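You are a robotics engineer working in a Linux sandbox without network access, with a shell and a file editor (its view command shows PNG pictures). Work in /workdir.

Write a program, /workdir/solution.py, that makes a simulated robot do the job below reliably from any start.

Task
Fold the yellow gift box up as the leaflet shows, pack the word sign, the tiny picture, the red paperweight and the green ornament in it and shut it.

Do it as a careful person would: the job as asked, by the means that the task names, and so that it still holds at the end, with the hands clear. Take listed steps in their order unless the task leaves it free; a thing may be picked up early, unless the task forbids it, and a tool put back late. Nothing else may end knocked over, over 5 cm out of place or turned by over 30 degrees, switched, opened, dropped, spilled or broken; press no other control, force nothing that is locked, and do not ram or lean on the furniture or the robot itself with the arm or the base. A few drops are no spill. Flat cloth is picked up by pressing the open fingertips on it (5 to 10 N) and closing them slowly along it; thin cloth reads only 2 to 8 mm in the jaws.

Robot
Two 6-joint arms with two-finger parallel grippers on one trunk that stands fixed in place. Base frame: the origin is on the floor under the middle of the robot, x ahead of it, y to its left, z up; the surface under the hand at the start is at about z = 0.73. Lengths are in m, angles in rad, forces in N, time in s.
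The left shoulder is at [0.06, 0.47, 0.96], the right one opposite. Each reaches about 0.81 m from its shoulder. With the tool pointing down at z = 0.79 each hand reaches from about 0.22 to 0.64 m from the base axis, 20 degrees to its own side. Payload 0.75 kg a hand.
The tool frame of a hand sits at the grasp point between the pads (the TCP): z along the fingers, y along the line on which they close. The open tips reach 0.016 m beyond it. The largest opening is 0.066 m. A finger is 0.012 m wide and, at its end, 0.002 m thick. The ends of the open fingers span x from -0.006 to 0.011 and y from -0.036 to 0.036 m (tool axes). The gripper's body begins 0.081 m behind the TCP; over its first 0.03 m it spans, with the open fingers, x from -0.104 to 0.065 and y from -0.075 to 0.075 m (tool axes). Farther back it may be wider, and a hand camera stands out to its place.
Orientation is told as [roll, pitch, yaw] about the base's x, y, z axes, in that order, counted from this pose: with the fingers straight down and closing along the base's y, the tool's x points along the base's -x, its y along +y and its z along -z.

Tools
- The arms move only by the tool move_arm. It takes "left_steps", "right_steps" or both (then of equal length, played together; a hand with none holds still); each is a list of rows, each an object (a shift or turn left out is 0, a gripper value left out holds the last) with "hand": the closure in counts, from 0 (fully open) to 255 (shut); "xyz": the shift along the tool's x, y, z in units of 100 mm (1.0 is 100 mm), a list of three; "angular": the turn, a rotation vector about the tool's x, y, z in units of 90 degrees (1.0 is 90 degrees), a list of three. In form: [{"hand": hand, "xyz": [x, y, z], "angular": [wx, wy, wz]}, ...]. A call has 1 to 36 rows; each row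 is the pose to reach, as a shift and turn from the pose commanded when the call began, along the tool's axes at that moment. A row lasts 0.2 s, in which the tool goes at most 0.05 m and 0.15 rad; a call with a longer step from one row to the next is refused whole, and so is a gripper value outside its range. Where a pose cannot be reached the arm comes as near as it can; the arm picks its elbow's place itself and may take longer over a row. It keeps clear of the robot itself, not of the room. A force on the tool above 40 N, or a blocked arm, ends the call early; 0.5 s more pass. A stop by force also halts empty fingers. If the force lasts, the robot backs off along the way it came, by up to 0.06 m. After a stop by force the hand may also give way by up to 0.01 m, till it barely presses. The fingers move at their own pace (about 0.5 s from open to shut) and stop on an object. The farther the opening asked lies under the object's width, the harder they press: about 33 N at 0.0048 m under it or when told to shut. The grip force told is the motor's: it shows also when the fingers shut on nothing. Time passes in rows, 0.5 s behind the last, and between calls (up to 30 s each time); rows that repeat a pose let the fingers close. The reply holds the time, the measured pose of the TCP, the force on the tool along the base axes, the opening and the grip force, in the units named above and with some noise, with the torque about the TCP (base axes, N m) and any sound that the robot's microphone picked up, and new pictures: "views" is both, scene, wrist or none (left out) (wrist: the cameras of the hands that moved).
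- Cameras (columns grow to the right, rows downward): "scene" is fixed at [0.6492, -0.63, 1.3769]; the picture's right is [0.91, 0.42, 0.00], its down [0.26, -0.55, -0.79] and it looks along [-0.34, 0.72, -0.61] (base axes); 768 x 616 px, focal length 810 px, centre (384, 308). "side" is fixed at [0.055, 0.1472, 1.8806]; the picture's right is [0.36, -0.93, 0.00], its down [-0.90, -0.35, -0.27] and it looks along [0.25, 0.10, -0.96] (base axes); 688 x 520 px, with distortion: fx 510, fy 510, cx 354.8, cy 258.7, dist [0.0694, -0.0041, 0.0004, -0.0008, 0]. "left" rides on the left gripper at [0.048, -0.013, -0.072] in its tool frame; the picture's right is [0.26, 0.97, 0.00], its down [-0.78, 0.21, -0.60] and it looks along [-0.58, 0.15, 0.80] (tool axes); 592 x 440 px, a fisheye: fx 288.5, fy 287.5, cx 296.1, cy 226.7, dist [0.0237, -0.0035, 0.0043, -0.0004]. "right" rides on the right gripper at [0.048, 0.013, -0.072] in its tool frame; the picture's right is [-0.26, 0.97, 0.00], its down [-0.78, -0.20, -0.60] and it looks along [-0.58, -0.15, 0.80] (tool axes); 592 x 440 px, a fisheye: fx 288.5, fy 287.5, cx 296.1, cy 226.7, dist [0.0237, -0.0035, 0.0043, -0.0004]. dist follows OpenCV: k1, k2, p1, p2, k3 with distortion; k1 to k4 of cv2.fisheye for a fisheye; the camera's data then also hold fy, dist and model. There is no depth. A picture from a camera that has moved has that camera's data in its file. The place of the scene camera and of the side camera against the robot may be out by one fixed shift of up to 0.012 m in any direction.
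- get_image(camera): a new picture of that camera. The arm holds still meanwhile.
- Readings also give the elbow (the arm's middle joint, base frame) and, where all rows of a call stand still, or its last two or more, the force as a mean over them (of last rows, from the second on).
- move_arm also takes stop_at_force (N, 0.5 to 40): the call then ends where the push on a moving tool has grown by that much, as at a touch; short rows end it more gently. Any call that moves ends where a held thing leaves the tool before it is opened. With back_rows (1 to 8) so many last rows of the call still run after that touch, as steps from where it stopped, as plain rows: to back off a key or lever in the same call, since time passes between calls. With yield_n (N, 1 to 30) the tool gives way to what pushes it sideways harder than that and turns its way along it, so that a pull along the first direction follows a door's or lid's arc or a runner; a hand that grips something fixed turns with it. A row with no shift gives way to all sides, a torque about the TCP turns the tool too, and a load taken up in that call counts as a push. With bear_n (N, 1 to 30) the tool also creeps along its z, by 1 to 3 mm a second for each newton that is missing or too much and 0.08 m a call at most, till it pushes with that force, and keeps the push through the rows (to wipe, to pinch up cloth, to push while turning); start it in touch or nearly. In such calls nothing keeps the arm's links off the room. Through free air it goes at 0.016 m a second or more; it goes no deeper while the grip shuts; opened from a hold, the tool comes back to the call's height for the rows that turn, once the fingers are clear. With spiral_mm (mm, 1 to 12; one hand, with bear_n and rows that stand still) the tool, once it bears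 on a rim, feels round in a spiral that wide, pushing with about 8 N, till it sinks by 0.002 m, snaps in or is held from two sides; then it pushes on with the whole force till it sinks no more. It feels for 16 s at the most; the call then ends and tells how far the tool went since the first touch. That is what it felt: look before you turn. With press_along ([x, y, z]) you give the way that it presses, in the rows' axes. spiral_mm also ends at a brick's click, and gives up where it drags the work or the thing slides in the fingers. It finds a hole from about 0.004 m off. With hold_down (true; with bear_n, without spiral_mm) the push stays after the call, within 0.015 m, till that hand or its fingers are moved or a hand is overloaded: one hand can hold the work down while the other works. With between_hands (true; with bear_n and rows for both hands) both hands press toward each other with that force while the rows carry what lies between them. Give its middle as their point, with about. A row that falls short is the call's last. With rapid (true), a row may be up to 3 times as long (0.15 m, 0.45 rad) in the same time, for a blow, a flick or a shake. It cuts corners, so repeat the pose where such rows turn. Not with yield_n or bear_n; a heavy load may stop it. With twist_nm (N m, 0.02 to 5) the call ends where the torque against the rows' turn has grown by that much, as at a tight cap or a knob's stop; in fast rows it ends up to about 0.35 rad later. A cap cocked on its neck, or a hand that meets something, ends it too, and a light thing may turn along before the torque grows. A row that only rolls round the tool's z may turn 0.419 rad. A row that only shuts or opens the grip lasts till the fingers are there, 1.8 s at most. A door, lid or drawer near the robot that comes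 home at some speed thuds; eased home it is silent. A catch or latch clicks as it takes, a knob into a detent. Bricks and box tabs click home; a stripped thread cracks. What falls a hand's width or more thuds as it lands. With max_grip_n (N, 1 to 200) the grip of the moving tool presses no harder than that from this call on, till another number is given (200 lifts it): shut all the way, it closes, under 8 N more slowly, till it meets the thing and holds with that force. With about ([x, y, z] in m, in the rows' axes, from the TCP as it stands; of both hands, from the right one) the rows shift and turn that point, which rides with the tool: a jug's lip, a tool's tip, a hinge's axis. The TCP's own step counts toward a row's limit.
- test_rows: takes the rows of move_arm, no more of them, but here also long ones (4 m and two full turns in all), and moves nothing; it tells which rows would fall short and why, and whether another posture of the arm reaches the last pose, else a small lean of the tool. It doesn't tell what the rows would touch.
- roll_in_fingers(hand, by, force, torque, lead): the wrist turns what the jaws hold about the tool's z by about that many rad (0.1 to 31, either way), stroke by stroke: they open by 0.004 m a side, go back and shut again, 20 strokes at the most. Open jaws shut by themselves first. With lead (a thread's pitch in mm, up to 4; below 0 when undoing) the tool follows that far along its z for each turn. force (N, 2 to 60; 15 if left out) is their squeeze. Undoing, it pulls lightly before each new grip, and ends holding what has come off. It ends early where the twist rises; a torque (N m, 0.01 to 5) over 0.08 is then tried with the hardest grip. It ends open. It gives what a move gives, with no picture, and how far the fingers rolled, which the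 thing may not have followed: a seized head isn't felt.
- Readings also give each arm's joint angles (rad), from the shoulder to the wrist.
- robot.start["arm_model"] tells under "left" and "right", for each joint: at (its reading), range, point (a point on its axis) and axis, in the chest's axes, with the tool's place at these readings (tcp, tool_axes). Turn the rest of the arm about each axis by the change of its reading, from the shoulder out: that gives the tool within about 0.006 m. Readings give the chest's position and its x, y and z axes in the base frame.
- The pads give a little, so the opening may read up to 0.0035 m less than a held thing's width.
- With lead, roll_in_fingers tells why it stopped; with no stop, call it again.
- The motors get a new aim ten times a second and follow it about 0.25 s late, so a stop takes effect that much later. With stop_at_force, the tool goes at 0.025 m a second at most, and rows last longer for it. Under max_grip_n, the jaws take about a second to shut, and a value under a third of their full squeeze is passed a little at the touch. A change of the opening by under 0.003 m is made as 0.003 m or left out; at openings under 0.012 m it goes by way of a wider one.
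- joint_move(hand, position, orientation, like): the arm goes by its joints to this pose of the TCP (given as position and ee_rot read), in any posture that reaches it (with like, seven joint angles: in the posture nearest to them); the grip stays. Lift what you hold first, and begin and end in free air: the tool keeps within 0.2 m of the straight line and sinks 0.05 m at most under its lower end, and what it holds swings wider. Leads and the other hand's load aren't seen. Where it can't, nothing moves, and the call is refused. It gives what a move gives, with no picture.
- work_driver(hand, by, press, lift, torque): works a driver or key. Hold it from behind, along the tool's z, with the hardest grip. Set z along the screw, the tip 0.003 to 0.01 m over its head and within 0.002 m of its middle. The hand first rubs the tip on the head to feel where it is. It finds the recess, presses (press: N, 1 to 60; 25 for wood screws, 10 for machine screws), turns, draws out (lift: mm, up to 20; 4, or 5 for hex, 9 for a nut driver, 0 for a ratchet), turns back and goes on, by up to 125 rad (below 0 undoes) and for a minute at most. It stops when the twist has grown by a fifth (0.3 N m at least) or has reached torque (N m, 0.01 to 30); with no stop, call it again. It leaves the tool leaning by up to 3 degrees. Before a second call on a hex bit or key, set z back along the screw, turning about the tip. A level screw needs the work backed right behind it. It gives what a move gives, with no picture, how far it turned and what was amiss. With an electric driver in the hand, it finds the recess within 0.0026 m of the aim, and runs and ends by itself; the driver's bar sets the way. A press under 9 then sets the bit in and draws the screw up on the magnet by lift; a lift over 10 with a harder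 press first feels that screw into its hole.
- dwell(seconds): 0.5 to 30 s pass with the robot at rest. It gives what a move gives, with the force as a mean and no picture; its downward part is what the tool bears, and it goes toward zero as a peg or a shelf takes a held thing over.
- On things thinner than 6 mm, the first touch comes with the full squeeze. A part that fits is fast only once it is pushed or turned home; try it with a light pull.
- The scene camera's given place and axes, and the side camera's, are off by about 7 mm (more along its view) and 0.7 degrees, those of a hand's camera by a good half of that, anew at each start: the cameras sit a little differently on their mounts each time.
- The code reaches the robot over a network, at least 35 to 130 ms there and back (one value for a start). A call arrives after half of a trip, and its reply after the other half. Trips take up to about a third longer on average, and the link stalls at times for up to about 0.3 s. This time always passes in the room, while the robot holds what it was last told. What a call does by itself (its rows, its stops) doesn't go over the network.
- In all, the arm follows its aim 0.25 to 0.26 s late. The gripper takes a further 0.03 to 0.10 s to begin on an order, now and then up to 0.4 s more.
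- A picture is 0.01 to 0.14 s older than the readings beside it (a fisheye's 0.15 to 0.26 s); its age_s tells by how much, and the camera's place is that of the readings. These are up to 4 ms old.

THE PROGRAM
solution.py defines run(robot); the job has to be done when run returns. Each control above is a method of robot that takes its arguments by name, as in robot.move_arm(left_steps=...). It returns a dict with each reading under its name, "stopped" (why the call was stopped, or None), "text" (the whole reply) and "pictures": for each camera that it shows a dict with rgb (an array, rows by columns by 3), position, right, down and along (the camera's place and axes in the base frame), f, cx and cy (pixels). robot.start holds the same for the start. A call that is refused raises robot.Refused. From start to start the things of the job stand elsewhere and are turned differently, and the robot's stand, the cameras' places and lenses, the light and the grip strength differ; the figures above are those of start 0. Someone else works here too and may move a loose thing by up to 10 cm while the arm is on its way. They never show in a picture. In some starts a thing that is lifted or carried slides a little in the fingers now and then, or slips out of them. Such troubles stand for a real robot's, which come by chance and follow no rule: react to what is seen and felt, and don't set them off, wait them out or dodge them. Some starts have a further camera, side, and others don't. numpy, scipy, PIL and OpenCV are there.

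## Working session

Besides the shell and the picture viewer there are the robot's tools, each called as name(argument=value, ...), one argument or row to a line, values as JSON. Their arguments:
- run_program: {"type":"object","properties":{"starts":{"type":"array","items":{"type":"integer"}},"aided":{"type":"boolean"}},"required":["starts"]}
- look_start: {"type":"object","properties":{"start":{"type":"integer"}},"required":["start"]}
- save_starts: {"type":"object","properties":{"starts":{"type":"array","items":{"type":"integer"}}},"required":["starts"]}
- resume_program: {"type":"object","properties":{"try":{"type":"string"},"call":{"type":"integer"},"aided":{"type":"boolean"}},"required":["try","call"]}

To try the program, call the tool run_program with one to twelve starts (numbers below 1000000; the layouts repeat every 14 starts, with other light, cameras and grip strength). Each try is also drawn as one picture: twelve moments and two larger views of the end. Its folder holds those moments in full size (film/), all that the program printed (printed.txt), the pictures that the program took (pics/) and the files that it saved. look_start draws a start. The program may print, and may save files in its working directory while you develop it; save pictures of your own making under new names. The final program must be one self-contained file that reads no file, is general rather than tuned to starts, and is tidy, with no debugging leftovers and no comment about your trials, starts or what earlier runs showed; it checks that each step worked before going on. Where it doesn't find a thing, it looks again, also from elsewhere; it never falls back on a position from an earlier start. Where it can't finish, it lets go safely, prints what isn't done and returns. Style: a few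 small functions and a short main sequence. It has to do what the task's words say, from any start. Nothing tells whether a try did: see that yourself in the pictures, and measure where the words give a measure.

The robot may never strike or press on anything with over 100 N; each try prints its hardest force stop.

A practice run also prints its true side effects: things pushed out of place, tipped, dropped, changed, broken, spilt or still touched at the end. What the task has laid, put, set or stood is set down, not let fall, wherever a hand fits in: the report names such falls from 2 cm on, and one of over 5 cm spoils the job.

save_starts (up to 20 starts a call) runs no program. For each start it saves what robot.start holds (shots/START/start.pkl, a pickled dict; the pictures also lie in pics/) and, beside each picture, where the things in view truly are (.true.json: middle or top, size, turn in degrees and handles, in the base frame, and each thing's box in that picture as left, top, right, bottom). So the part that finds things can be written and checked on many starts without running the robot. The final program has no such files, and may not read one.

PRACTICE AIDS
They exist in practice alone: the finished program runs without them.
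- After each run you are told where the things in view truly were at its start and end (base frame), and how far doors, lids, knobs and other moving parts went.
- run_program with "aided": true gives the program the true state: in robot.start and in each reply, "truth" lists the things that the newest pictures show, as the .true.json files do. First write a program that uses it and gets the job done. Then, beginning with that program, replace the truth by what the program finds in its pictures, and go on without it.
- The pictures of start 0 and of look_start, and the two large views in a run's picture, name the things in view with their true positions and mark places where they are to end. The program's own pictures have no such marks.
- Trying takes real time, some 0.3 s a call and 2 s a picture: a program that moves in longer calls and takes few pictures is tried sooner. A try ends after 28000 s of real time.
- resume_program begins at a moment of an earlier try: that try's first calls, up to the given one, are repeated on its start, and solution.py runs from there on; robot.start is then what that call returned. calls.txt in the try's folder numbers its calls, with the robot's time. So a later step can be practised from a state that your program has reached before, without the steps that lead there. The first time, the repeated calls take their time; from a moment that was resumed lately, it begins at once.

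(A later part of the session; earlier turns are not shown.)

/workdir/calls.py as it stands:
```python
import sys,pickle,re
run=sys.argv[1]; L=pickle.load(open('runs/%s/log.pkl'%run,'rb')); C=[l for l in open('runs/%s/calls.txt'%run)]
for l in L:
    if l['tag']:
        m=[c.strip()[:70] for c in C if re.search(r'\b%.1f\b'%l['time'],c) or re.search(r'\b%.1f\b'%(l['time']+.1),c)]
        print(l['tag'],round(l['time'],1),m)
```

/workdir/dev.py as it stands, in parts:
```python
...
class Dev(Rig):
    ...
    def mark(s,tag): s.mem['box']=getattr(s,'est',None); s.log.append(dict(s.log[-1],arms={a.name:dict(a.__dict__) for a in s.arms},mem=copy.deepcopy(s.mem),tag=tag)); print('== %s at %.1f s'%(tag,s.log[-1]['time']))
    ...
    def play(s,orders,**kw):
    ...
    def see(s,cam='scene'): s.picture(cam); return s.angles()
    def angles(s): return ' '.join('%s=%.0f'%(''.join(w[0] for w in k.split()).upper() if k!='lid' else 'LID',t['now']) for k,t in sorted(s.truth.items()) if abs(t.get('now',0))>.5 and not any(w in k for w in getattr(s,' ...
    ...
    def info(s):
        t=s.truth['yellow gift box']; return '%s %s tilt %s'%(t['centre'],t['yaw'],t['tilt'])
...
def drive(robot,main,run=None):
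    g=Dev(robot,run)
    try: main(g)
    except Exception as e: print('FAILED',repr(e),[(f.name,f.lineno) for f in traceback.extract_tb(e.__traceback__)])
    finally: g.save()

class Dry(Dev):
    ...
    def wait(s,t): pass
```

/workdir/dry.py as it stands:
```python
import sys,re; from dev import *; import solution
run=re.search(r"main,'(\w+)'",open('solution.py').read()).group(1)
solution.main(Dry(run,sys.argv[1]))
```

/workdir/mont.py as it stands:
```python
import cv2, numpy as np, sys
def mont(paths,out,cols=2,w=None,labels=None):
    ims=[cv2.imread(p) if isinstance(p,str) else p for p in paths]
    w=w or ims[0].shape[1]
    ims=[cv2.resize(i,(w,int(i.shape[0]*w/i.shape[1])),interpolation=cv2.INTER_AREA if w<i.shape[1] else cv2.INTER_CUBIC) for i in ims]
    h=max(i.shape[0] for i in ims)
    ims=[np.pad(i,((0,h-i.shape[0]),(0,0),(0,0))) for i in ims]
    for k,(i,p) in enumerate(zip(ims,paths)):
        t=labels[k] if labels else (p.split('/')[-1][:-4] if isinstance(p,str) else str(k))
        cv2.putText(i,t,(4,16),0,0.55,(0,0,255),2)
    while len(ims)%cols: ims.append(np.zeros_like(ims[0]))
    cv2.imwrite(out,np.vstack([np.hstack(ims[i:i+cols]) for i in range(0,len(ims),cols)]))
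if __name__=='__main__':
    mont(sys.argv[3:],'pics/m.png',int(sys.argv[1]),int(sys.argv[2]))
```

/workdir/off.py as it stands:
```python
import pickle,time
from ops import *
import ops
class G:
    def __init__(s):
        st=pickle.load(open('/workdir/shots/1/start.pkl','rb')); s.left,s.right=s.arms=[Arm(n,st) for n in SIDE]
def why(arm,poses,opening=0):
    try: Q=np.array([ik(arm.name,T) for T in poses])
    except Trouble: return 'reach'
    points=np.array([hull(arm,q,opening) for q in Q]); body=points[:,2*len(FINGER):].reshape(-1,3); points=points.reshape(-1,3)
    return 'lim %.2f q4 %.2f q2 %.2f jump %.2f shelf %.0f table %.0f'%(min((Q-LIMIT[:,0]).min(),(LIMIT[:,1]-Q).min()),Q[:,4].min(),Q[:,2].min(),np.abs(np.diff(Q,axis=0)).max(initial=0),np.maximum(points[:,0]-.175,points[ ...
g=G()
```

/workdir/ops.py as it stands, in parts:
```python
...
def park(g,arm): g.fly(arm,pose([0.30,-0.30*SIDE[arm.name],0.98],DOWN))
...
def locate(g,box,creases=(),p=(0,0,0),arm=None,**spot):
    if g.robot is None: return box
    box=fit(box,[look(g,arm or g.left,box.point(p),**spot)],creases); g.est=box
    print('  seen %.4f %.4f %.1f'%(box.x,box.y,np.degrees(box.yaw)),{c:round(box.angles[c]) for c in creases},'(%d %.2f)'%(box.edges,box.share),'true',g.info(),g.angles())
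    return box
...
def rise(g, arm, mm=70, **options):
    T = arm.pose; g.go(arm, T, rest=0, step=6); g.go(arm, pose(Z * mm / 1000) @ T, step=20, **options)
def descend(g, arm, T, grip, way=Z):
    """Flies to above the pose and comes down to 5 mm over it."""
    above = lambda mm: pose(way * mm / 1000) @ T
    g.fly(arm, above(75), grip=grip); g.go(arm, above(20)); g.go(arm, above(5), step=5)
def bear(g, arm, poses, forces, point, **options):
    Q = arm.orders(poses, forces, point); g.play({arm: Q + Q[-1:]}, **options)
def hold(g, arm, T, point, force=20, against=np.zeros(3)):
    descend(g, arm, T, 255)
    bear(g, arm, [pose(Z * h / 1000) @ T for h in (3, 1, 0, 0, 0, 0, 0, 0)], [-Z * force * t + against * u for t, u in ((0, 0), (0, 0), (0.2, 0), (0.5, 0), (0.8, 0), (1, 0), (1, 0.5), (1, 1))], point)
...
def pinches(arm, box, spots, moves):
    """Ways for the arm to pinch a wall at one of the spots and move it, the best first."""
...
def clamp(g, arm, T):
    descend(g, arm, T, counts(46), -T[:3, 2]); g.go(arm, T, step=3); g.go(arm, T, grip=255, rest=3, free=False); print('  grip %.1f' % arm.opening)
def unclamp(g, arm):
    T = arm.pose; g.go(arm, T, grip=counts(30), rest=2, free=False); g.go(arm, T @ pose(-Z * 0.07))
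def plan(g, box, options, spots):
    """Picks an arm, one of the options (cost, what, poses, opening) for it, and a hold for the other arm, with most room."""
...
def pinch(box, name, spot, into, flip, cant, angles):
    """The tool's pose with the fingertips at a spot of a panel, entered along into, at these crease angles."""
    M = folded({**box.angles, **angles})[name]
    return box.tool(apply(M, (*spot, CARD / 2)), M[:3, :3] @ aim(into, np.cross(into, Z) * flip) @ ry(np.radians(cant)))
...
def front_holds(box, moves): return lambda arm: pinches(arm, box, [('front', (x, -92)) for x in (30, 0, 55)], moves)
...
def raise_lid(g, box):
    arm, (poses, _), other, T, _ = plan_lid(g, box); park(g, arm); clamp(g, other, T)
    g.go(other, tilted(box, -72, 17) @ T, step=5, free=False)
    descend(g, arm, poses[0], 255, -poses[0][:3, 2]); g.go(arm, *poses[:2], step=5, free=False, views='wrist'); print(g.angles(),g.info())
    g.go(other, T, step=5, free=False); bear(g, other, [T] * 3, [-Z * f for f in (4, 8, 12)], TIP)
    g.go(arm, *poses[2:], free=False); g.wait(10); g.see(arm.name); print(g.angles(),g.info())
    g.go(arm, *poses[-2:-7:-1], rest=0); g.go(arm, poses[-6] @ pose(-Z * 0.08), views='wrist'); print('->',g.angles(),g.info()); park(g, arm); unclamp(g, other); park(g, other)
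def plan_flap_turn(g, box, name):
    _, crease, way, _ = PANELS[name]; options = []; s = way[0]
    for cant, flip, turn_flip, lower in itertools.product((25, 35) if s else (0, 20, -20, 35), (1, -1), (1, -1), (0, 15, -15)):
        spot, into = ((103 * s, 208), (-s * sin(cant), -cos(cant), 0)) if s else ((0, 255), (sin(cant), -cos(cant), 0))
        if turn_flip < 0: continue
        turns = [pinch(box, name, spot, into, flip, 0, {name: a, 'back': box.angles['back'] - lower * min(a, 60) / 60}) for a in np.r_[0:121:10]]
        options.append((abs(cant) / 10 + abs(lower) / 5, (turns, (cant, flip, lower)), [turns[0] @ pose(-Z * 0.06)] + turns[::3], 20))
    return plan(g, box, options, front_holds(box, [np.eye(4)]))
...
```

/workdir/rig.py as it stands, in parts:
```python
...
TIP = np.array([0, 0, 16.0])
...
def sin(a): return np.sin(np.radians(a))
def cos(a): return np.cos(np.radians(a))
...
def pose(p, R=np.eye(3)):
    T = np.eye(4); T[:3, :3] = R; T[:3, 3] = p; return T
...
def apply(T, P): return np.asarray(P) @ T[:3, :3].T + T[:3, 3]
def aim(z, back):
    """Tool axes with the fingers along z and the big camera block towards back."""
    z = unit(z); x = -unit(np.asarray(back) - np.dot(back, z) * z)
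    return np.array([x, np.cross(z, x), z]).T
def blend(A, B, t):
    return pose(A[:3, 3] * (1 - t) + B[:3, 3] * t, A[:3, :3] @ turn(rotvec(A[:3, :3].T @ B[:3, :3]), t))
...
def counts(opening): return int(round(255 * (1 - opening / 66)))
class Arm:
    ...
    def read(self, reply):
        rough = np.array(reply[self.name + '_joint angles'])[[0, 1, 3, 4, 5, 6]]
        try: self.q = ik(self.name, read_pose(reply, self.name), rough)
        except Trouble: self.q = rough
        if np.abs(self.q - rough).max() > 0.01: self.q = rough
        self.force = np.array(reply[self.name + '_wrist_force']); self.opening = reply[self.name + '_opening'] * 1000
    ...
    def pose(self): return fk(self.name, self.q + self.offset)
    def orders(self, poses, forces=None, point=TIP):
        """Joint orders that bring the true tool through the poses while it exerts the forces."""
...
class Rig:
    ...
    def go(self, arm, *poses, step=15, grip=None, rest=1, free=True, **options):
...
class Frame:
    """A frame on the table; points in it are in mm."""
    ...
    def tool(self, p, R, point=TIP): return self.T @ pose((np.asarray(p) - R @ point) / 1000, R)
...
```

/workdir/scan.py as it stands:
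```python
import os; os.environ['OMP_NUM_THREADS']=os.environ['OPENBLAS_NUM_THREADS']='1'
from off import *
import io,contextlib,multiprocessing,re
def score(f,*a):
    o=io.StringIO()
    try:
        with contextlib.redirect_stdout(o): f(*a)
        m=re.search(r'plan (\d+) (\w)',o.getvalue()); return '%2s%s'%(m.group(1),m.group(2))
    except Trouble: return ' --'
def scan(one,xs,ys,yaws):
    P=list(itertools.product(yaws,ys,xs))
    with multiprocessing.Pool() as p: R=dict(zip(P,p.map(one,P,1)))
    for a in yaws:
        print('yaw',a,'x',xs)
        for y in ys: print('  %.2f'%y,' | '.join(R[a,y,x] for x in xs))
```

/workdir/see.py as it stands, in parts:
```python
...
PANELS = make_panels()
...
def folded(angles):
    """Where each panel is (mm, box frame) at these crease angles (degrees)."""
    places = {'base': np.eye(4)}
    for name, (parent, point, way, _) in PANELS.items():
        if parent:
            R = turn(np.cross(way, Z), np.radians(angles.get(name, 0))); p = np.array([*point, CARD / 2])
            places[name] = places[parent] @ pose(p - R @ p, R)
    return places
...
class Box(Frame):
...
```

View /workdir/start0/pics/000_scene.png

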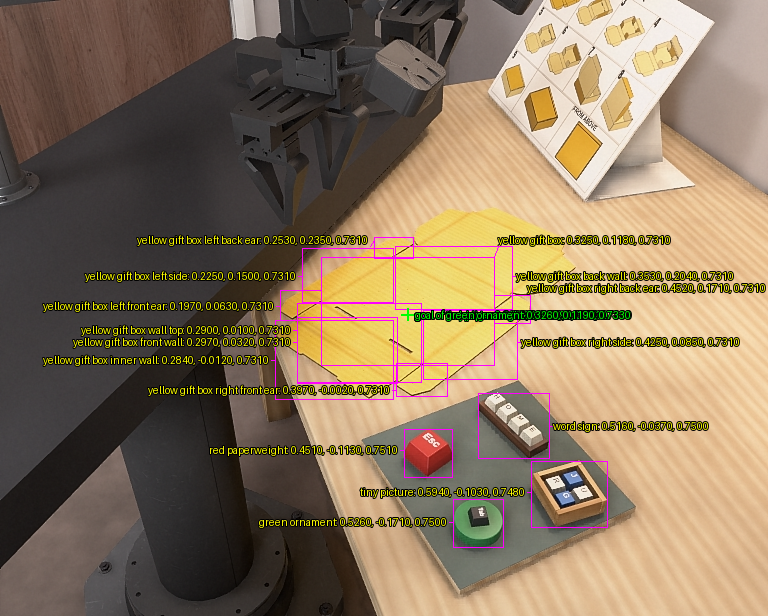

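```bash
cd /workdir && tail -5 runs/047_start1/calls.txt && cat > solution.py <<'E'
import sys; sys.path.insert(0,'/workdir')
from dev import *; from ops import *
def run(robot): drive(robot,main,'047_start1')
def main(g):
    g.hide=['ear','side']
    unclamp(g,g.left); park(g,g.left); park(g,g.right)
    A={('side',-1):89,('side',1):89,'front':90,'top':90,'inner':90}; A.update({(n,s):85 for n in ('front ear','back ear') for s in (-1,1)})
    box=locate(g,Box(.356,.080,np.radians(-26),A)); park(g,g.left); g.mark('latched')
    raise_lid(g,box); box.angles.update(back=50,lid=15); box=locate(g,box,['back','lid'],p=(0,60,0)); park(g,g.left); g.see(); g.mark('lid')
E
```

```text
301 789.8 s move_arm
302 789.9 s get_image
303 790.7 s move_arm
304 792.5 s move_arm
305 792.6 s get_image
```

resume_program(
  try="runs/047_start1",
  call=305,
  aided=true,
)

```text
start 1: the program ran to its end; ended at 904 s after 35 calls; force stops 0; side effects: none; picture: runs/048_start1/film.png
truly, at the start (base frame, m): yellow gift box middle [0.292, 0.093, 0.731], turned -47.0 degrees; word sign middle [0.559, -0.056, 0.75], turned -60.0 degrees; yellow gift box inside top [0.293, 0.094, 0.733], turned -47.0 degrees; tiny picture middle [0.596, -0.151, 0.748], turned -74.0 degrees; red paperweight middle [0.466, -0.092, 0.751], turned -52.0 degrees; green ornament middle [0.504, -0.179, 0.75], turned -86.0 degrees; yellow gift box back wall middle [0.358, 0.154, 0.731], turned to -0.0 degrees (shut 90.0, open 0.0); yellow gift box right back ear middle [0.429, 0.076, 0.731], turned to 0.0 degrees (shut 90.0, open 0.0); yellow gift box right side middle [0.363, 0.015, 0.731], turned to 0.0 degrees (shut 90.0, open 0.0); yellow gift box left back ear middle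 [0.287, 0.231, 0.731], turned to 0.0 degrees (shut 90.0, open 0.0); yellow gift box lid middle [0.421, 0.211, 0.731], turned to -0.0 degrees (shut 90.0, open 0.0); yellow gift box left side middle [0.221, 0.17, 0.731], turned to 0.0 degrees (shut 90.0, open 0.0); yellow gift box right front ear middle [0.296, -0.046, 0.731], turned to 0.0 degrees (shut 90.0, open 0.0); yellow gift box front wall middle [0.225, 0.032, 0.731], turned to -0.0 degrees (shut 90.0, open 0.0); yellow gift box right lid wing middle [0.488, 0.143, 0.731], turned to 0.0 degrees (shut 90.0, open 0.0); yellow gift box left lid wing middle [0.358, 0.283, 0.731], turned to 0.0 degrees (shut 90.0, open 0.0)
truly, at the end (base frame, m): yellow gift box middle [0.348, 0.072, 0.731], turned -26.0 degrees; word sign middle [0.559, -0.056, 0.75], turned -60.0 degrees; yellow gift box inside top [0.349, 0.073, 0.733], turned -26.0 degrees; tiny picture middle [0.596, -0.151, 0.748], turned -74.0 degrees; red paperweight middle [0.466, -0.092, 0.751], turned -52.0 degrees; green ornament middle [0.504, -0.179, 0.75], turned -86.0 degrees; yellow gift box lid flap middle [0.437, 0.25, 0.851], turned to -0.0 degrees (shut 90.0, open 0.0); yellow gift box left lid wing middle [0.33, 0.249, 0.789], turned to 1.4 degrees (shut 90.0, open 0.0); yellow gift box lid middle [0.415, 0.206, 0.787], turned to 47.3 degrees (shut 90.0, open 0.0); yellow gift box left back ear middle [0.323, 0.165, 0.751], turned to 75.7 degrees (shut 90.0, open 0.0); yellow gift box left side middle [0.271, 0.11, 0.751], turned to 88.4 degrees (shut 90.0, open 0.0); yellow gift box back wall middle [0.388, 0.152, 0.733], turned to 5.0 degrees (shut 90.0, open 0.0); yellow gift box right lid wing middle [0.501, 0.164, 0.789], turned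 to 0.1 degrees (shut 90.0, open 0.0); yellow gift box right back ear middle [0.436, 0.106, 0.751], turned to 84.2 degrees (shut 90.0, open 0.0); yellow gift box left front ear middle [0.263, 0.039, 0.752], turned to 89.5 degrees (shut 90.0, open 0.0); yellow gift box wall top middle [0.318, 0.011, 0.771], turned to 79.1 degrees (shut 90.0, open 0.0)
truly, parts that move: yellow gift box back wall turns from 90 (shut) to 0 (open) degrees: -0 at the start, -0.4 to 5 on the way, 5 at the end; yellow gift box right back ear turns from 90 (shut) to 0 (open) degrees: 0 at the start, 0 to 84.3 on the way, 84.2 at the end; yellow gift box right side turns from 90 (shut) to 0 (open) degrees: 0 at the start, 0 to 90.2 on the way, 90.2 at the end; yellow gift box left back ear turns from 90 (shut) to 0 (open) degrees: 0 at the start, 0 to 75.7 on the way, 75.7 at the end; yellow gift box lid turns from 90 (shut) to 0 (open) degrees: -0 at the start, -0.1 to 49.7 on the way, 47.3 at the end; yellow gift box left side turns from 90 (shut) to 0 (open) degrees: 0 at the start, 0 to 89.9 on the way, 88.4 at the end; yellow gift box right front ear turns from 90 (shut) to 0 (open) degrees: 0 at the start, 0 to 0 on the way, 0 at the end; yellow gift box front wall turns from 90 (shut) to 0 (open) degrees: -0 at the start, -0 to 90.6 on the way, 89.3 at the end
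restored 312 792.5 792.6 None
  seen 0.3571 0.0778 -25.7 {} (219 0.73) true [0.349, 0.072, 0.732] -27.0 tilt 0 FW=89 IW=100 WT=79
== latched at 824.6 s
  plan 24 left (-70, 45, 0) hold ('front', (30, -92), 0, 1, 0)
  grip 8.4
FW=90 IW=102 WT=79 [0.344, 0.068, 0.753] -26.0 tilt 17
BW=5 FW=90 IW=101 LLW=2 LID=47 WT=79 [0.348, 0.071, 0.731] -27.0 tilt 0
-> BW=5 FW=90 IW=101 LLW=1 LID=47 WT=79 [0.348, 0.072, 0.731] -26.0 tilt 0
  seen 0.3568 0.0785 -24.0 {'back': 21, 'lid': 19} (143 0.54) true [0.348, 0.072, 0.731] -26.0 tilt 0 BW=5 FW=89 IW=100 LLW=1 LID=47 WT=79
== lid at 904.3 s
```

```bash
cd /workdir && ls runs/048_start1/pics/*.png && python3 mont.py 3 560 runs/048_start1/pics/*.png
```

```text
runs/048_start1/pics/361_right.png
runs/048_start1/pics/369_left.png
runs/048_start1/pics/382_left.png
runs/048_start1/pics/388_left.png
runs/048_start1/pics/390_left.png
runs/048_start1/pics/396_left.png
runs/048_start1/pics/399_scene.png
```

View /workdir/pics/m.png

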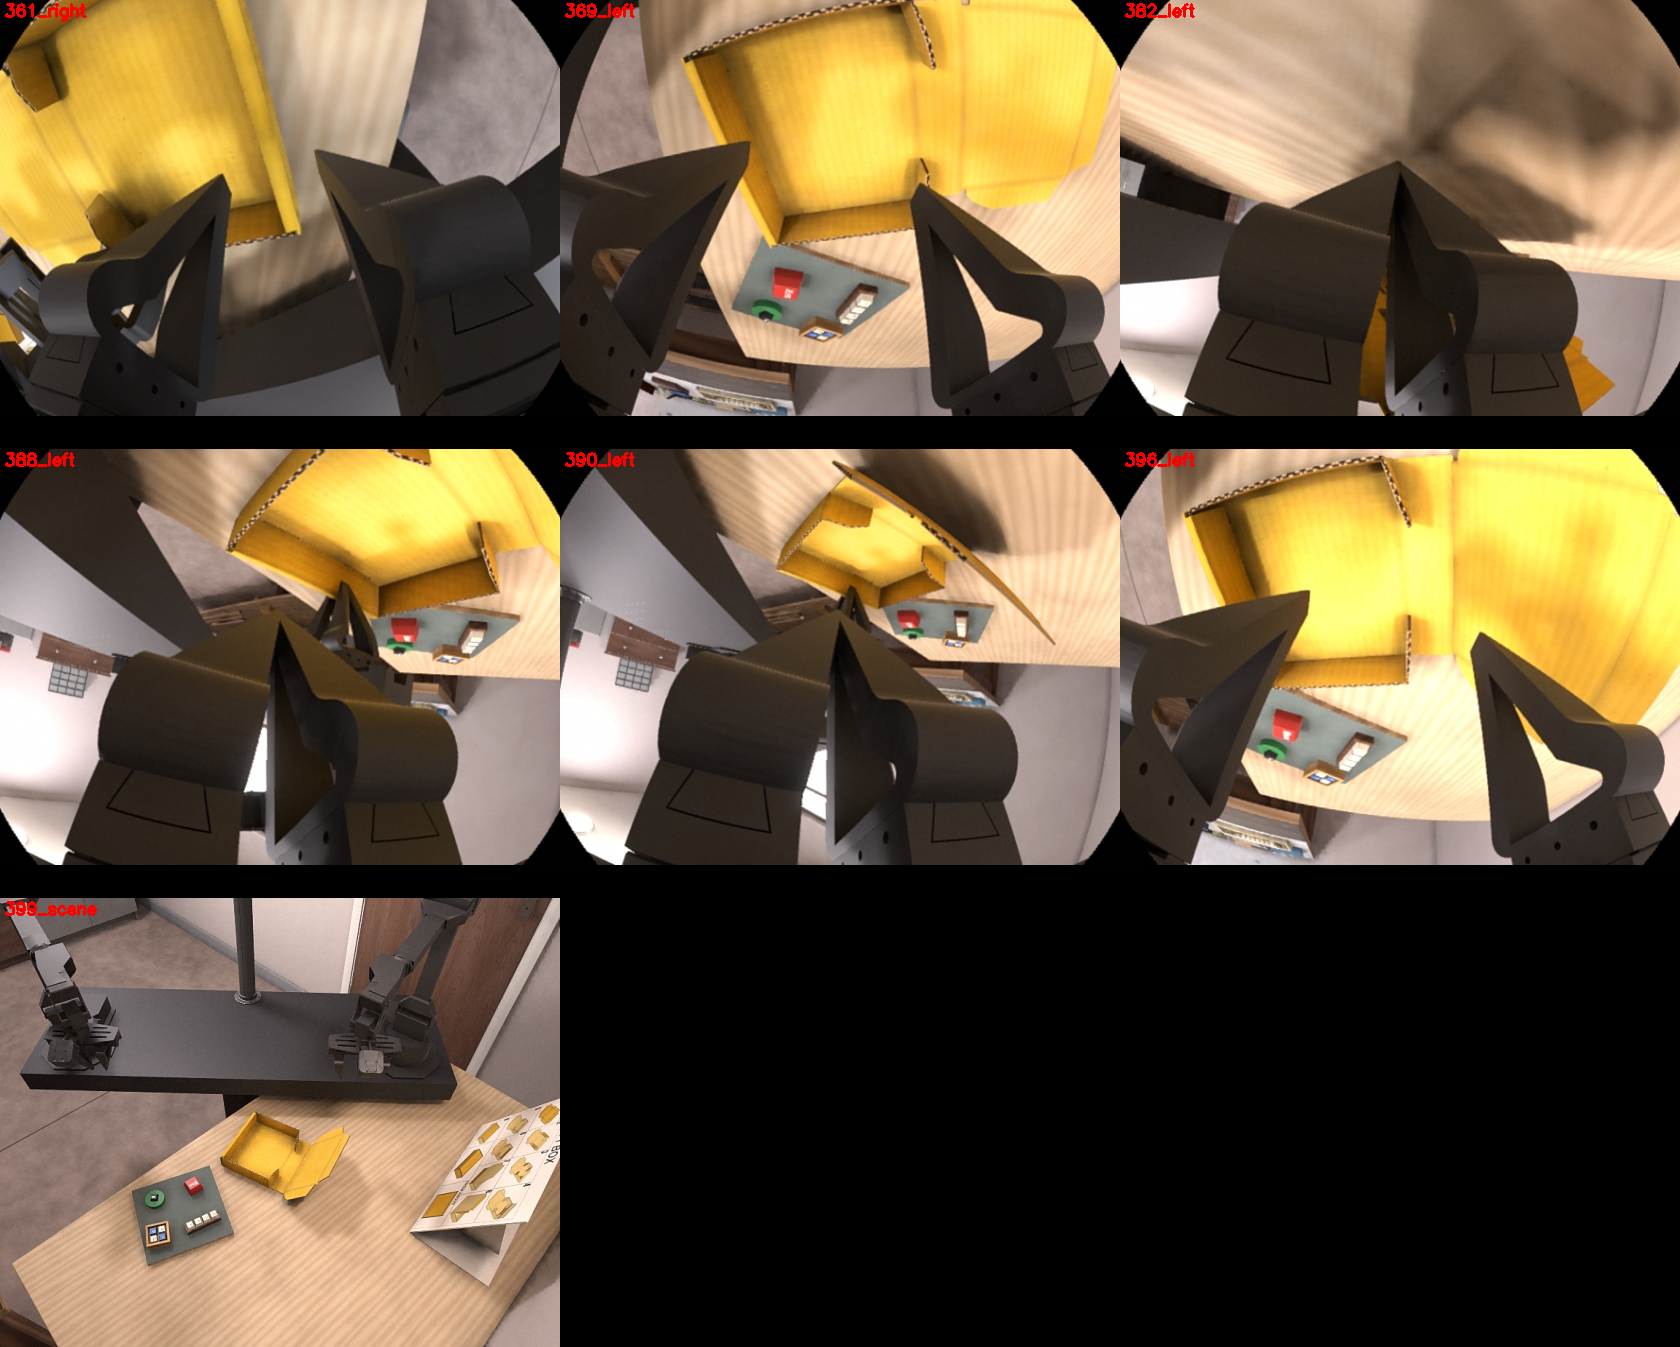

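```bash
cd /workdir && python3 calls.py 048_start1
python3 - <<'E'
s=open('ops.py').read()
i=s.index('def plan_flap_turn')
s=s[:i]+'''def plan_flap_turn(g, box, name, most=120, cants=(25, 35)):
    _, crease, way, _ = PANELS[name]; options = []; s = way[0]
    for cant, flip, lower in itertools.product(cants if s else (0, 20, -20, 35), (1, -1), (0, 15, -15, -30)):
        spot, into = ((101 * s, 208), (-s * sin(cant), -cos(cant), 0)) if s else ((0, 255), (sin(cant), -cos(cant), 0))
        turns = [pinch(box, name, spot, into, flip, 0, {name: a, 'back': box.angles['back'] - lower * min(a, 60) / 60}) for a in np.r_[0:most + 1:10]]
        options.append((abs(cant - cants[0] * abs(s)) / 5 + abs(lower) / 5, (turns, (cant, flip, lower)), [turns[0] @ pose(-Z * 0.06)] + turns[::3], 20))
    return plan(g, box, options, front_holds(box, [np.eye(4)]))
def turn_flap(g, box, name, most=120, cants=(25, 35)):
    arm, (turns, _), other, T, _ = plan_flap_turn(g, box, name, most, cants); park(g, arm); clamp(g, other, T); bear(g, other, [T] * 3, [-Z * f for f in (4, 8, 12)], TIP)
    clamp(g, arm, turns[0]); g.see(arm.name); print(g.angles(),g.info())
    for k in range(1,len(turns),3): g.go(arm, *turns[k:k+3], free=False, views='wrist'); print('  %.1f'%arm.opening,g.angles(),g.info())
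    g.wait(10); g.see(arm.name); print(g.angles(),g.info())
    g.go(arm, *turns[-2:int(len(turns)*.55):-1], free=False); unclamp(g, arm); g.see(arm.name); print('->',g.angles(),g.info()); park(g, arm); unclamp(g, other); park(g, other)
def iron_path(box, name, cant, flip):
    parent, crease, way, _ = PANELS[name]; M = folded(box.angles)[parent]; s = name[1]
    up, depth, wide, steps = (Y, 205, 23, [(d, 23) for d in np.linspace(34, -25, 9)] + [(-26, 18), (-26, 13)]) if parent == 'lid' else (X * s, 102, 23, [(d, 28) for d in np.linspace(34, -28, 9)] + [(-29, 24), (-29, 20)])
    into = -up * cos(cant) - way * sin(cant); R = M[:3, :3] @ aim(into, np.cross(into, Z) * flip)
    return [box.tool(apply(M, np.r_[crease, o / 2 - 1.5] + way * d + up * depth), R) for d, o in steps], steps
def plan_iron(g, box, name, spots):
    options = []
    for cant, flip in itertools.product((15, 0, 30, -15, 45), (1, -1)):
        poses, steps = iron_path(box, name, cant, flip)
        options.append((abs(cant - 15) / 5, (poses, steps, (cant, flip)), [poses[0] @ pose(-Z * 0.07)] + poses[::5], 28))
    return plan(g, box, options, spots)
def iron(g, box, name, spots, force=4):
    arm, (poses, steps, _), other, T, point = plan_iron(g, box, name, spots); park(g, arm); hold(g, other, T, point, 20); way = box.way(folded(box.angles)[PANELS[name][0]][:3, :3] @ PANELS[name][2])
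    descend(g, arm, poses[0], counts(steps[0][1]), -poses[0][:3, 2]); g.go(arm, poses[0], step=3)
    Q = arm.orders(poses, [-way * f * force / 4 for f in (0, 0, 1, 2, 4, 4, 4, 3, 2, 1, 0)]); g.play({arm: Q[:9] + Q[8:9]}, views='wrist'); print(g.angles(),g.info(),arm.opening)
    arm.grip = counts(steps[-1][1]); g.play({arm: Q[9:] + Q[-1:] * 2}); g.wait(10); g.see(arm.name); print(g.angles(),g.info(),arm.opening)
    g.go(arm, poses[8], grip=counts(36), free=False, rest=2); g.go(arm, *poses[7:2:-1], rest=0); g.go(arm, poses[3] @ pose(-Z * 0.09), views='wrist'); print('->',g.angles(),g.info()); park(g, arm); rise(g, other); park(g, other)
'''
open('ops.py','w').write(s)
E
cat > solution.py <<'E'
import sys; sys.path.insert(0,'/workdir')
from dev import *; from ops import *
def run(robot): drive(robot,main,'048_start1')
def main(g):
    g.hide=['front','top','inner']
    box=Box(.356,.079,np.radians(-25.5),g.est.angles); box.angles.update(back=5,lid=47)
    turn_flap(g,box,('wing',-1),150,(35,45,25)); g.mark('wing')
    for s in (-1,1):
        iron(g,box,('back ear',s),[(0,-20),(-35*s,-20),(0,-40),(30,-40)],2.5)
    g.mark('ears')
E
python3 dry.py lid
```

```text
surveyed 81.4 ['27 81.4 s move_arm']
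dragged 99.3 ['35 99.3 s move_arm', '36 99.4 s get_image']
side 213.4 ['78 213.4 s move_arm', '79 213.5 s get_image']
carried 238.2 ['89 238.2 s move_arm', '90 238.2 s get_image']
sides 362.7 ['125 362.7 s move_arm', '126 362.8 s get_image']
ears 689.9 ['251 689.9 s move_arm', '252 690.0 s get_image']
latched 824.6 ['313 824.6 s move_arm']
lid 904.3 ['339 904.3 s move_arm', '340 904.4 s get_image']
  plan 28 left (25, -1, 0) hold ('front', (30, -92), 0, 1, 0)
  grip 0.0
  grip 0.0
BW=5 LBE=76 LLW=1 LS=88 LID=47 RBE=84 RS=90 [0.348, 0.072, 0.731] -26.0 tilt 0
  0.0 BW=5 LBE=76 LLW=1 LS=88 LID=47 RBE=84 RS=90 [0.348, 0.072, 0.731] -26.0 tilt 0
  0.0 BW=5 LBE=76 LLW=1 LS=88 LID=47 RBE=84 RS=90 [0.348, 0.072, 0.731] -26.0 tilt 0
  0.0 BW=5 LBE=76 LLW=1 LS=88 LID=47 RBE=84 RS=90 [0.348, 0.072, 0.731] -26.0 tilt 0
  0.0 BW=5 LBE=76 LLW=1 LS=88 LID=47 RBE=84 RS=90 [0.348, 0.072, 0.731] -26.0 tilt 0
  0.0 BW=5 LBE=76 LLW=1 LS=88 LID=47 RBE=84 RS=90 [0.348, 0.072, 0.731] -26.0 tilt 0
BW=5 LBE=76 LLW=1 LS=88 LID=47 RBE=84 RS=90 [0.348, 0.072, 0.731] -26.0 tilt 0
-> BW=5 LBE=76 LLW=1 LS=88 LID=47 RBE=84 RS=90 [0.348, 0.072, 0.731] -26.0 tilt 0
== wing at 904.3 s
  plan 26 left (30, -1) hold ((35, -20), 10, 0, 90)
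BW=5 LBE=76 LLW=1 LS=88 LID=47 RBE=84 RS=90 [0.348, 0.072, 0.731] -26.0 tilt 0 27.952941176470592
BW=5 LBE=76 LLW=1 LS=88 LID=47 RBE=84 RS=90 [0.348, 0.072, 0.731] -26.0 tilt 0 19.929411764705886
-> BW=5 LBE=76 LLW=1 LS=88 LID=47 RBE=84 RS=90 [0.348, 0.072, 0.731] -26.0 tilt 0
  plan 24 left (30, 1) hold ((-35, -20), 10, 0, -45)
BW=5 LBE=76 LLW=1 LS=88 LID=47 RBE=84 RS=90 [0.348, 0.072, 0.731] -26.0 tilt 0 27.952941176470592
BW=5 LBE=76 LLW=1 LS=88 LID=47 RBE=84 RS=90 [0.348, 0.072, 0.731] -26.0 tilt 0 19.929411764705886
-> BW=5 LBE=76 LLW=1 LS=88 LID=47 RBE=84 RS=90 [0.348, 0.072, 0.731] -26.0 tilt 0
== ears at 904.3 s
```

resume_program(
  try="runs/048_start1",
  call=340,
  aided=true,
)

```text
start 1: the program ran to its end; ended at 997 s after 38 calls; force stops 1, the hardest at 42 N; side effects: gift box is still touched; gift box left dust is still touched; picture: runs/049_start1/film.png
truly, at the start (base frame, m): yellow gift box middle [0.292, 0.093, 0.731], turned -47.0 degrees; word sign middle [0.559, -0.056, 0.75], turned -60.0 degrees; yellow gift box inside top [0.293, 0.094, 0.733], turned -47.0 degrees; tiny picture middle [0.596, -0.151, 0.748], turned -74.0 degrees; red paperweight middle [0.466, -0.092, 0.751], turned -52.0 degrees; green ornament middle [0.504, -0.179, 0.75], turned -86.0 degrees; yellow gift box back wall middle [0.358, 0.154, 0.731], turned to -0.0 degrees (shut 90.0, open 0.0); yellow gift box right back ear middle [0.429, 0.076, 0.731], turned to 0.0 degrees (shut 90.0, open 0.0); yellow gift box right side middle [0.363, 0.015, 0.731], turned to 0.0 degrees (shut 90.0, open 0.0); yellow gift box left back ear middle [0.287, 0.231, 0.731], turned to 0.0 degrees (shut 90.0, open 0.0); yellow gift box lid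 middle [0.421, 0.211, 0.731], turned to -0.0 degrees (shut 90.0, open 0.0); yellow gift box left side middle [0.221, 0.17, 0.731], turned to 0.0 degrees (shut 90.0, open 0.0); yellow gift box right front ear middle [0.296, -0.046, 0.731], turned to 0.0 degrees (shut 90.0, open 0.0); yellow gift box front wall middle [0.225, 0.032, 0.731], turned to -0.0 degrees (shut 90.0, open 0.0); yellow gift box right lid wing middle [0.488, 0.143, 0.731], turned to 0.0 degrees (shut 90.0, open 0.0); yellow gift box left lid wing middle [0.358, 0.283, 0.731], turned to 0.0 degrees (shut 90.0, open 0.0)
truly, at the end (base frame, m): yellow gift box middle [0.353, 0.066, 0.731], turned -26.0 degrees; word sign middle [0.559, -0.056, 0.75], turned -60.0 degrees; yellow gift box inside top [0.353, 0.068, 0.733], turned -26.0 degrees; tiny picture middle [0.596, -0.151, 0.748], turned -74.0 degrees; red paperweight middle [0.466, -0.092, 0.751], turned -52.0 degrees; green ornament middle [0.504, -0.179, 0.75], turned -86.0 degrees; yellow gift box left lid wing middle [0.346, 0.236, 0.788], turned to 94.7 degrees (shut 90.0, open 0.0); yellow gift box inner wall middle [0.325, 0.009, 0.753], turned to 99.6 degrees (shut 90.0, open 0.0); yellow gift box right side middle [0.429, 0.029, 0.751], turned to 90.2 degrees (shut 90.0, open 0.0); yellow gift box left back ear middle [0.326, 0.16, 0.751], turned to 75.5 degrees (shut 90.0, open 0.0); yellow gift box front wall middle [0.322, 0.003, 0.751], turned to 89.3 degrees (shut 90.0, open 0.0); yellow gift box wall top middle [0.323, 0.005, 0.771], turned to 79.1 degrees (shut 90.0, open 0.0); yellow gift box lid middle [0.422, 0.208, 0.776], turned to 42.5 degrees (shut 90.0, open 0.0); yellow gift box back wall middle [0.392, 0.147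, 0.731], turned to 0.0 degrees (shut 90.0, open 0.0); yellow gift box right back ear middle [0.44, 0.101, 0.751], turned to 84.1 degrees (shut 90.0, open 0.0); yellow gift box left front ear middle [0.267, 0.033, 0.752], turned to 89.5 degrees (shut 90.0, open 0.0)
truly, parts that move: yellow gift box back wall turns from 90 (shut) to 0 (open) degrees: -0 at the start, -0.4 to 5 on the way, 0 at the end; yellow gift box right back ear turns from 90 (shut) to 0 (open) degrees: 0 at the start, 0 to 84.2 on the way, 84.1 at the end; yellow gift box right side turns from 90 (shut) to 0 (open) degrees: 0 at the start, 0 to 90.2 on the way, 90.2 at the end; yellow gift box left back ear turns from 90 (shut) to 0 (open) degrees: 0 at the start, 0 to 75.7 on the way, 75.5 at the end; yellow gift box lid turns from 90 (shut) to 0 (open) degrees: -0 at the start, -0.1 to 49.7 on the way, 42.5 at the end; yellow gift box left side turns from 90 (shut) to 0 (open) degrees: 0 at the start, 0 to 88.4 on the way, 88.4 at the end; yellow gift box right front ear turns from 90 (shut) to 0 (open) degrees: 0 at the start, 0 to 0 on the way, 0 at the end; yellow gift box front wall turns from 90 (shut) to 0 (open) degrees: -0 at the start, -0 to 90.6 on the way, 89.3 at the end
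restored 349 904.3 904.4 lid
  plan 28 left (25, -1, 0) hold ('front', (30, -92), 0, 1, 0)
  grip 8.4
  grip 2.0
BW=5 LBE=76 LS=88 LID=47 RBE=84 RS=90 [0.347, 0.072, 0.731] -26.0 tilt 0
  2.0 BW=5 LBE=76 LLW=27 LS=88 LID=47 RBE=84 RS=90 [0.347, 0.072, 0.732] -26.0 tilt 0
  2.0 BW=5 LBE=76 LLW=58 LS=88 LID=47 RBE=84 RS=90 [0.348, 0.072, 0.732] -26.0 tilt 0
  2.0 BW=5 LBE=76 LLW=89 LS=88 LID=47 RBE=84 RS=90 [0.349, 0.071, 0.732] -27.0 tilt 0
  2.0 BW=5 LBE=76 LLW=119 LS=88 LID=48 LF=-4 RBE=84 RS=90 [0.35, 0.071, 0.732] -28.0 tilt 0
  4.1 BW=5 LBE=76 LLW=137 LS=88 LID=35 LF=-10 RBE=84 RS=90 [0.351, 0.068, 0.732] -27.0 tilt 1
BW=5 LBE=76 LLW=137 LS=88 LID=34 LF=-10 RBE=84 RS=90 [0.353, 0.067, 0.732] -27.0 tilt 1
-> BW=5 LBE=76 LLW=82 LS=88 LID=42 LF=-1 RBE=84 RS=90 [0.351, 0.067, 0.731] -26.0 tilt 0
== wing at 973.6 s
  plan 26 left (30, -1) hold ((35, -20), 10, 0, 90)
   >> 996s stopped in row 4 (left hand): the force on the tool passed its limit at 42 N (the readings are from after the stop); the commanded pose is now the measured one
FAILED Trouble('the arm was stopped by force') [('drive', 57), ('main', 9), ('iron', 266), ('play', 44), ('send', 45), ('play', 122)]
```

```bash
cd /workdir && ls runs/049_start1/pics/*.png | wc -l; python3 mont.py 3 500 $(ls runs/049_start1/pics/*.png | tail -6) $(ls runs/049_start1/film/* | tail -3); ls runs/049_start1/film
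```

```text
10
00_793s.png
01_793s.png
02_835s.png
03_835s.png
04_880s.png
05_880s.png
06_904s.png
07_904s.png
08_953s.png
09_953s.png
10_997s.png
11_997s.png
```

View /workdir/pics/m.png

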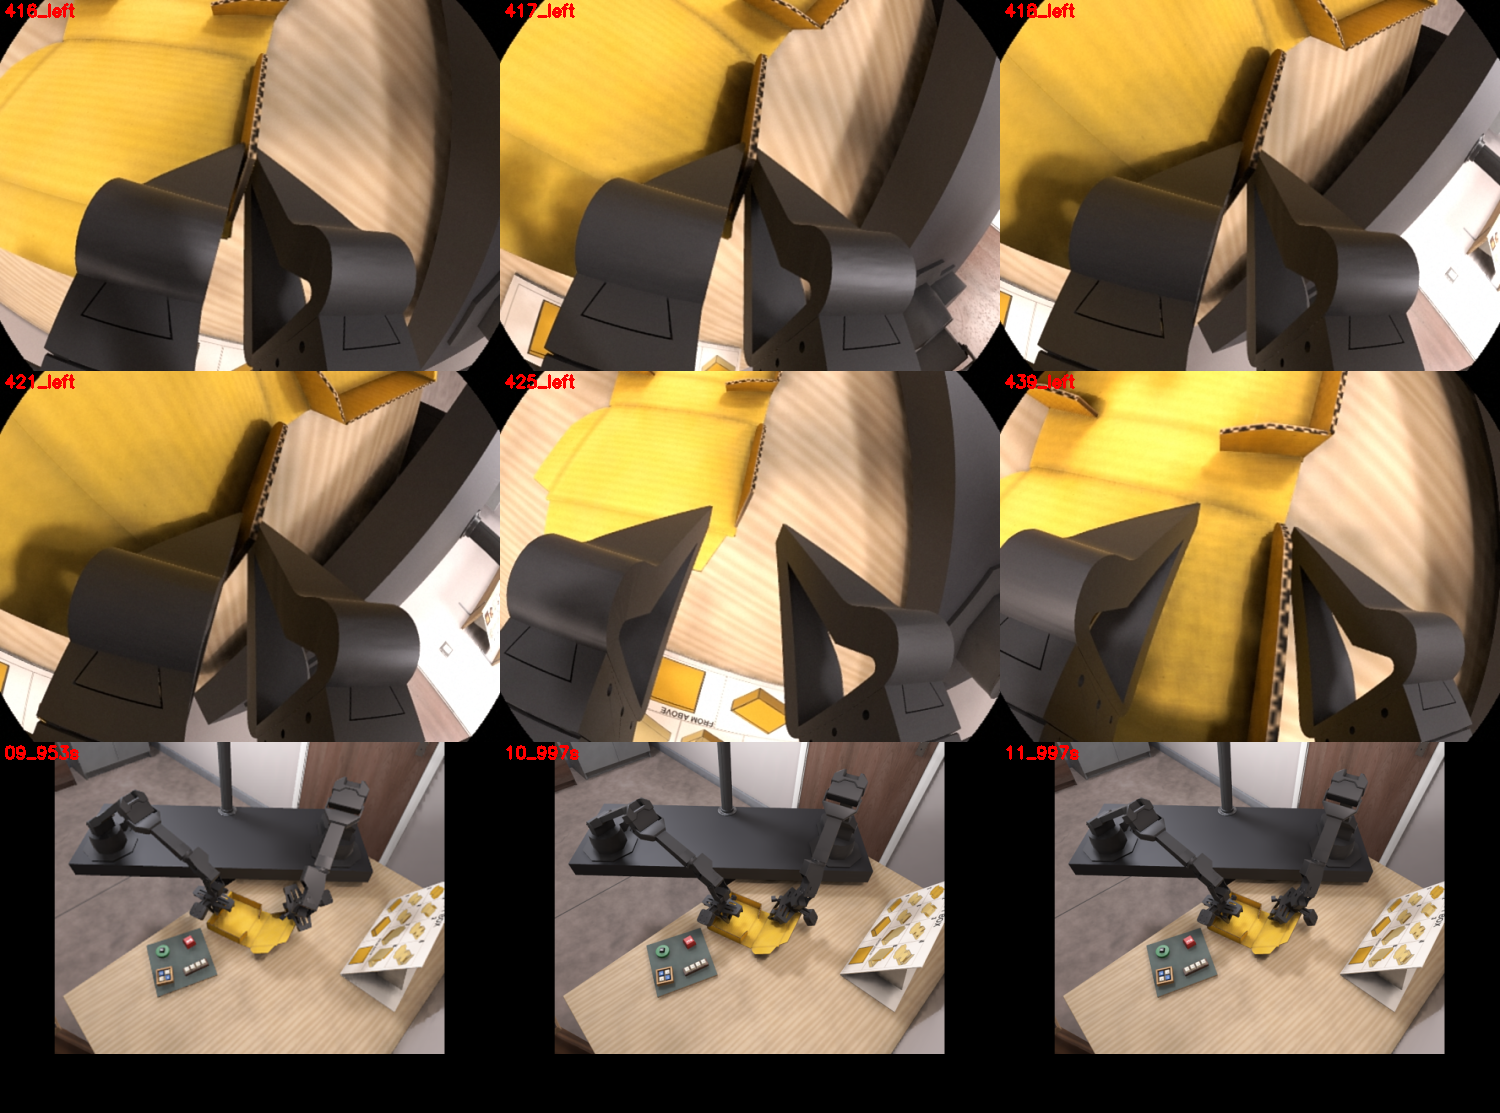

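```bash
cd /workdir
cat > t1.py <<'E'
from scan import *
def one(p):
    a,y,x=p; A={('side',-1):89,('side',1):89,'front':90,'top':90,'inner':90}; A.update({(n,s):85 for n in ('front ear','back ear') for s in (-1,1)})
    box=Box(x,y,np.radians(a),A); r=score(plan_lid,g,box); box.angles.update(back=50,lid=10); F=[('wing',-1),('wing',1),'tuck']
    return r+' '+''.join(score(plan_flap_turn,g,box,n,150,(35,45,25)) for n in F)
scan(one,[.30,.33,.36],[.04,.09,.14],[-25,-5,15,35])
E
time python3 t1.py
```

```text
yaw -25 x [0.3, 0.33, 0.36]
  0.04 21l 24l -- 4l | 24l 24l -- 4l | 24l 24l -- 4l
  0.09 21l 24l -- 4l | 24l 27l -- 4l | 24l 28l -- 4l
  0.14 21l 27l24l 4l | 24l 27l -- 3l | 24l 27l -- 0l
yaw -5 x [0.3, 0.33, 0.36]
  0.04  --  8l29l -- |  --  8l29l -- |  --  8l28l --
  0.09  --  6l29l 4l |  --  8l29l 1l |  --  5l28l 0l
  0.14  --  6l28l -- |  -- 15l26l -- |  -- 24l25l --
yaw 15 x [0.3, 0.33, 0.36]
  0.04  --  --29l -- |  --  --29l -- |  --  9l29l --
  0.09  --  --29l -- |  --  --29l -- |  --  9l29l 3l
  0.14  --  --29l -- |  --  --27l -- |  --  9l27l 3l
yaw 35 x [0.3, 0.33, 0.36]
  0.04  --  --29l -- |  --  --29l -- |  --  --29l --
  0.09  --  --29l -- |  --  --29l -- |  --  --29l --
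  0.14  --  --27l -- |  --  --27l -- |  --  --27l --
real	0m16.478s
user	0m32.003s
sys	0m0.183s
```

```bash
cd /workdir && cat > t1.py <<'E'
from scan import *
def one(p):
    a,y,x=p; A={('side',-1):89,('side',1):89,'front':90,'top':90,'inner':90}; A.update({(n,s):85 for n in ('front ear','back ear') for s in (-1,1)})
    box=Box(x,y,np.radians(a),A); r=score(plan_lid,g,box); box.angles.update(back=50,lid=10); F=[('wing',-1),('wing',1)]
    return r+' '+''.join(score(plan_flap_turn,g,box,n,150,(35,45,25)) for n in F)+score(plan_flap_turn,g,box,'tuck',110)
scan(one,[.30,.33,.36],[.11,.14,.17],[-25,-18,-10])
E
time python3 t1.py
```

```text
yaw -25 x [0.3, 0.33, 0.36]
  0.11 21l 24l12l27l | 24l 28l --26l | 24l 27l --26l
  0.14 21l 27l24l26l | 24l 27l --26l | 24l 27l --26l
  0.17 21l 27l27l26l | 13l 13l --13l |  --  -- -- --
yaw -18 x [0.3, 0.33, 0.36]
  0.11  -- 24l28l27l | 16l 24l22l26l | 22l 24l --26l
  0.14  -- 24l27l26l | 16l 24l27l26l | 22l 26l --26l
  0.17  -- 24l24l24l | 10l 11l11l11l |  --  -- -- --
yaw -10 x [0.3, 0.33, 0.36]
  0.11  --  --29l26l |  -- 24l28l26l |  4l 24l28l26l
  0.14  -- 12l27l26l |  -- 24l27l26l |  3l 24l25l25l
  0.17  -- 11l24l24l |  -- 18l18l18l |  2l  6l 7l 6l
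real	0m12.444s
user	0m23.614s
sys	0m0.120s
```

```bash
cd /workdir && cat >> ops.py <<'E'
def shift(g, box, goal, spots):
    moves = [blend(box.T, goal.T, t) @ inv(box.T) for t in np.linspace(0, 1, 5)]
    ways = [(h[0], arm, h[1], h[4]) for arm in g.arms for h in pinches(arm, box, spots, moves)[:1]]
    _, arm, T, how = max(ways, key=lambda w: w[0]); print('  shift', arm.name, how); clamp(g, arm, T)
    g.go(arm, *[pose(Z * 0.002) @ M @ T for M in moves], moves[-1] @ T, step=10, free=False); unclamp(g, arm); park(g, arm)
    return Box(goal.x, goal.y, goal.yaw, box.angles)
def tell(g, box):
    for k,n in (('back','back wall'),('lid','lid')): box.angles[k]=g.truth[n]['now']
    if g.robot is None: box.angles.update(back=50,lid=10)
E
cat > solution.py <<'E'
import sys; sys.path.insert(0,'/workdir')
from dev import *; from ops import *
def run(robot): drive(robot,main,'048_start1')
def main(g):
    g.hide=['front','top','inner']; box=g.est
    for s in (-1,1):
        iron(g,box,('back ear',s),[(0,-20),(-35*s,-20),(0,-40),(30,-40)],2.5)
    g.mark('ears2')
    box=locate(g,box); park(g,g.left)
    box=shift(g,box,Frame(.337,.125,np.radians(-19)),[('front',(0,-92)),('front',(30,-92))]); box=locate(g,box); park(g,g.left); g.mark('moved')
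    raise_lid(g,box); g.see(); tell(g,box); box=locate(g,box); park(g,g.left); g.mark('lid')
    for s in (-1,1): turn_flap(g,box,('wing',s),155,(35,45,25))
    g.see(); g.mark('wings')
E
python3 dry.py latched | cut -c1-100 | grep -v '^ *0.0'
```

```text
  plan 26 left (30, -1) hold ((35, -20), 10, 0, 90)
LBE=75 LS=88 RBE=84 RS=90 [0.349, 0.072, 0.732] -27.0 tilt 0 27.952941176470592
LBE=75 LS=88 RBE=84 RS=90 [0.349, 0.072, 0.732] -27.0 tilt 0 19.929411764705886
-> LBE=75 LS=88 RBE=84 RS=90 [0.349, 0.072, 0.732] -27.0 tilt 0
  plan 24 left (30, 1) hold ((-35, -20), 10, 0, -45)
LBE=75 LS=88 RBE=84 RS=90 [0.349, 0.072, 0.732] -27.0 tilt 0 27.952941176470592
LBE=75 LS=88 RBE=84 RS=90 [0.349, 0.072, 0.732] -27.0 tilt 0 19.929411764705886
-> LBE=75 LS=88 RBE=84 RS=90 [0.349, 0.072, 0.732] -27.0 tilt 0
== ears2 at 824.6 s
  shift left ('front', (0, -92), 0, 1, 0)
  grip 0.0
== moved at 824.6 s
  plan 22 left (-70, 35, 0) hold ('front', (30, -92), 8, 1, 0)
  grip 0.0
LBE=75 LS=88 RBE=84 RS=90 [0.349, 0.072, 0.732] -27.0 tilt 0
LBE=75 LS=88 RBE=84 RS=90 [0.349, 0.072, 0.732] -27.0 tilt 0
-> LBE=75 LS=88 RBE=84 RS=90 [0.349, 0.072, 0.732] -27.0 tilt 0
== lid at 824.6 s
  plan 24 left (35, -1, 15) hold ('front', (30, -92), 8, 1, 0)
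  grip 0.0
  grip 0.0
LBE=75 LS=88 RBE=84 RS=90 [0.349, 0.072, 0.732] -27.0 tilt 0
LBE=75 LS=88 RBE=84 RS=90 [0.349, 0.072, 0.732] -27.0 tilt 0
-> LBE=75 LS=88 RBE=84 RS=90 [0.349, 0.072, 0.732] -27.0 tilt 0Traceback (most recent call last):
  File "/workdir/dry.py", line 3, in <module>
    solution.main(Dry(run,sys.argv[1]))
    ~~~~~~~~~~~~~^^^^^^^^^^^^^^^^^^^^^^
  File "/workdir/solution.py", line 12, in main
    for s in (-1,1): turn_flap(g,box,('wing',s),155,(35,45,25))
                     ~~~~~~~~~^^^^^^^^^^^^^^^^^^^^^^^^^^^^^^^^^
  File "/workdir/ops.py", line 247, in turn_flap
    arm, (turns, _), other, T, _ = plan_flap_turn(g, box, name, most, cants); park(g, arm); clamp(g, other, T); bear(g, other, [T] * 3, [-Z * f for f in (4, 8, 12)], TIP)
                                   ~~~~~~~~~~~~~~^^^^^^^^^^^^^^^^^^^^^^^^^^^
  File "/workdir/ops.py", line 245, in plan_flap_turn
    return plan(g, box, options, front_holds(box, [np.eye(4)]))
  File "/workdir/ops.py", line 87, in plan
    if len(best) == 1: raise Trouble('the hands cannot both reach the box')
                       ^^^^^^^^^^^^^^^^^^^^^^^^^^^^^^^^^^^^^^^^^^^^^^^^^^^^
rig.Trouble: the hands cannot both reach the box
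```

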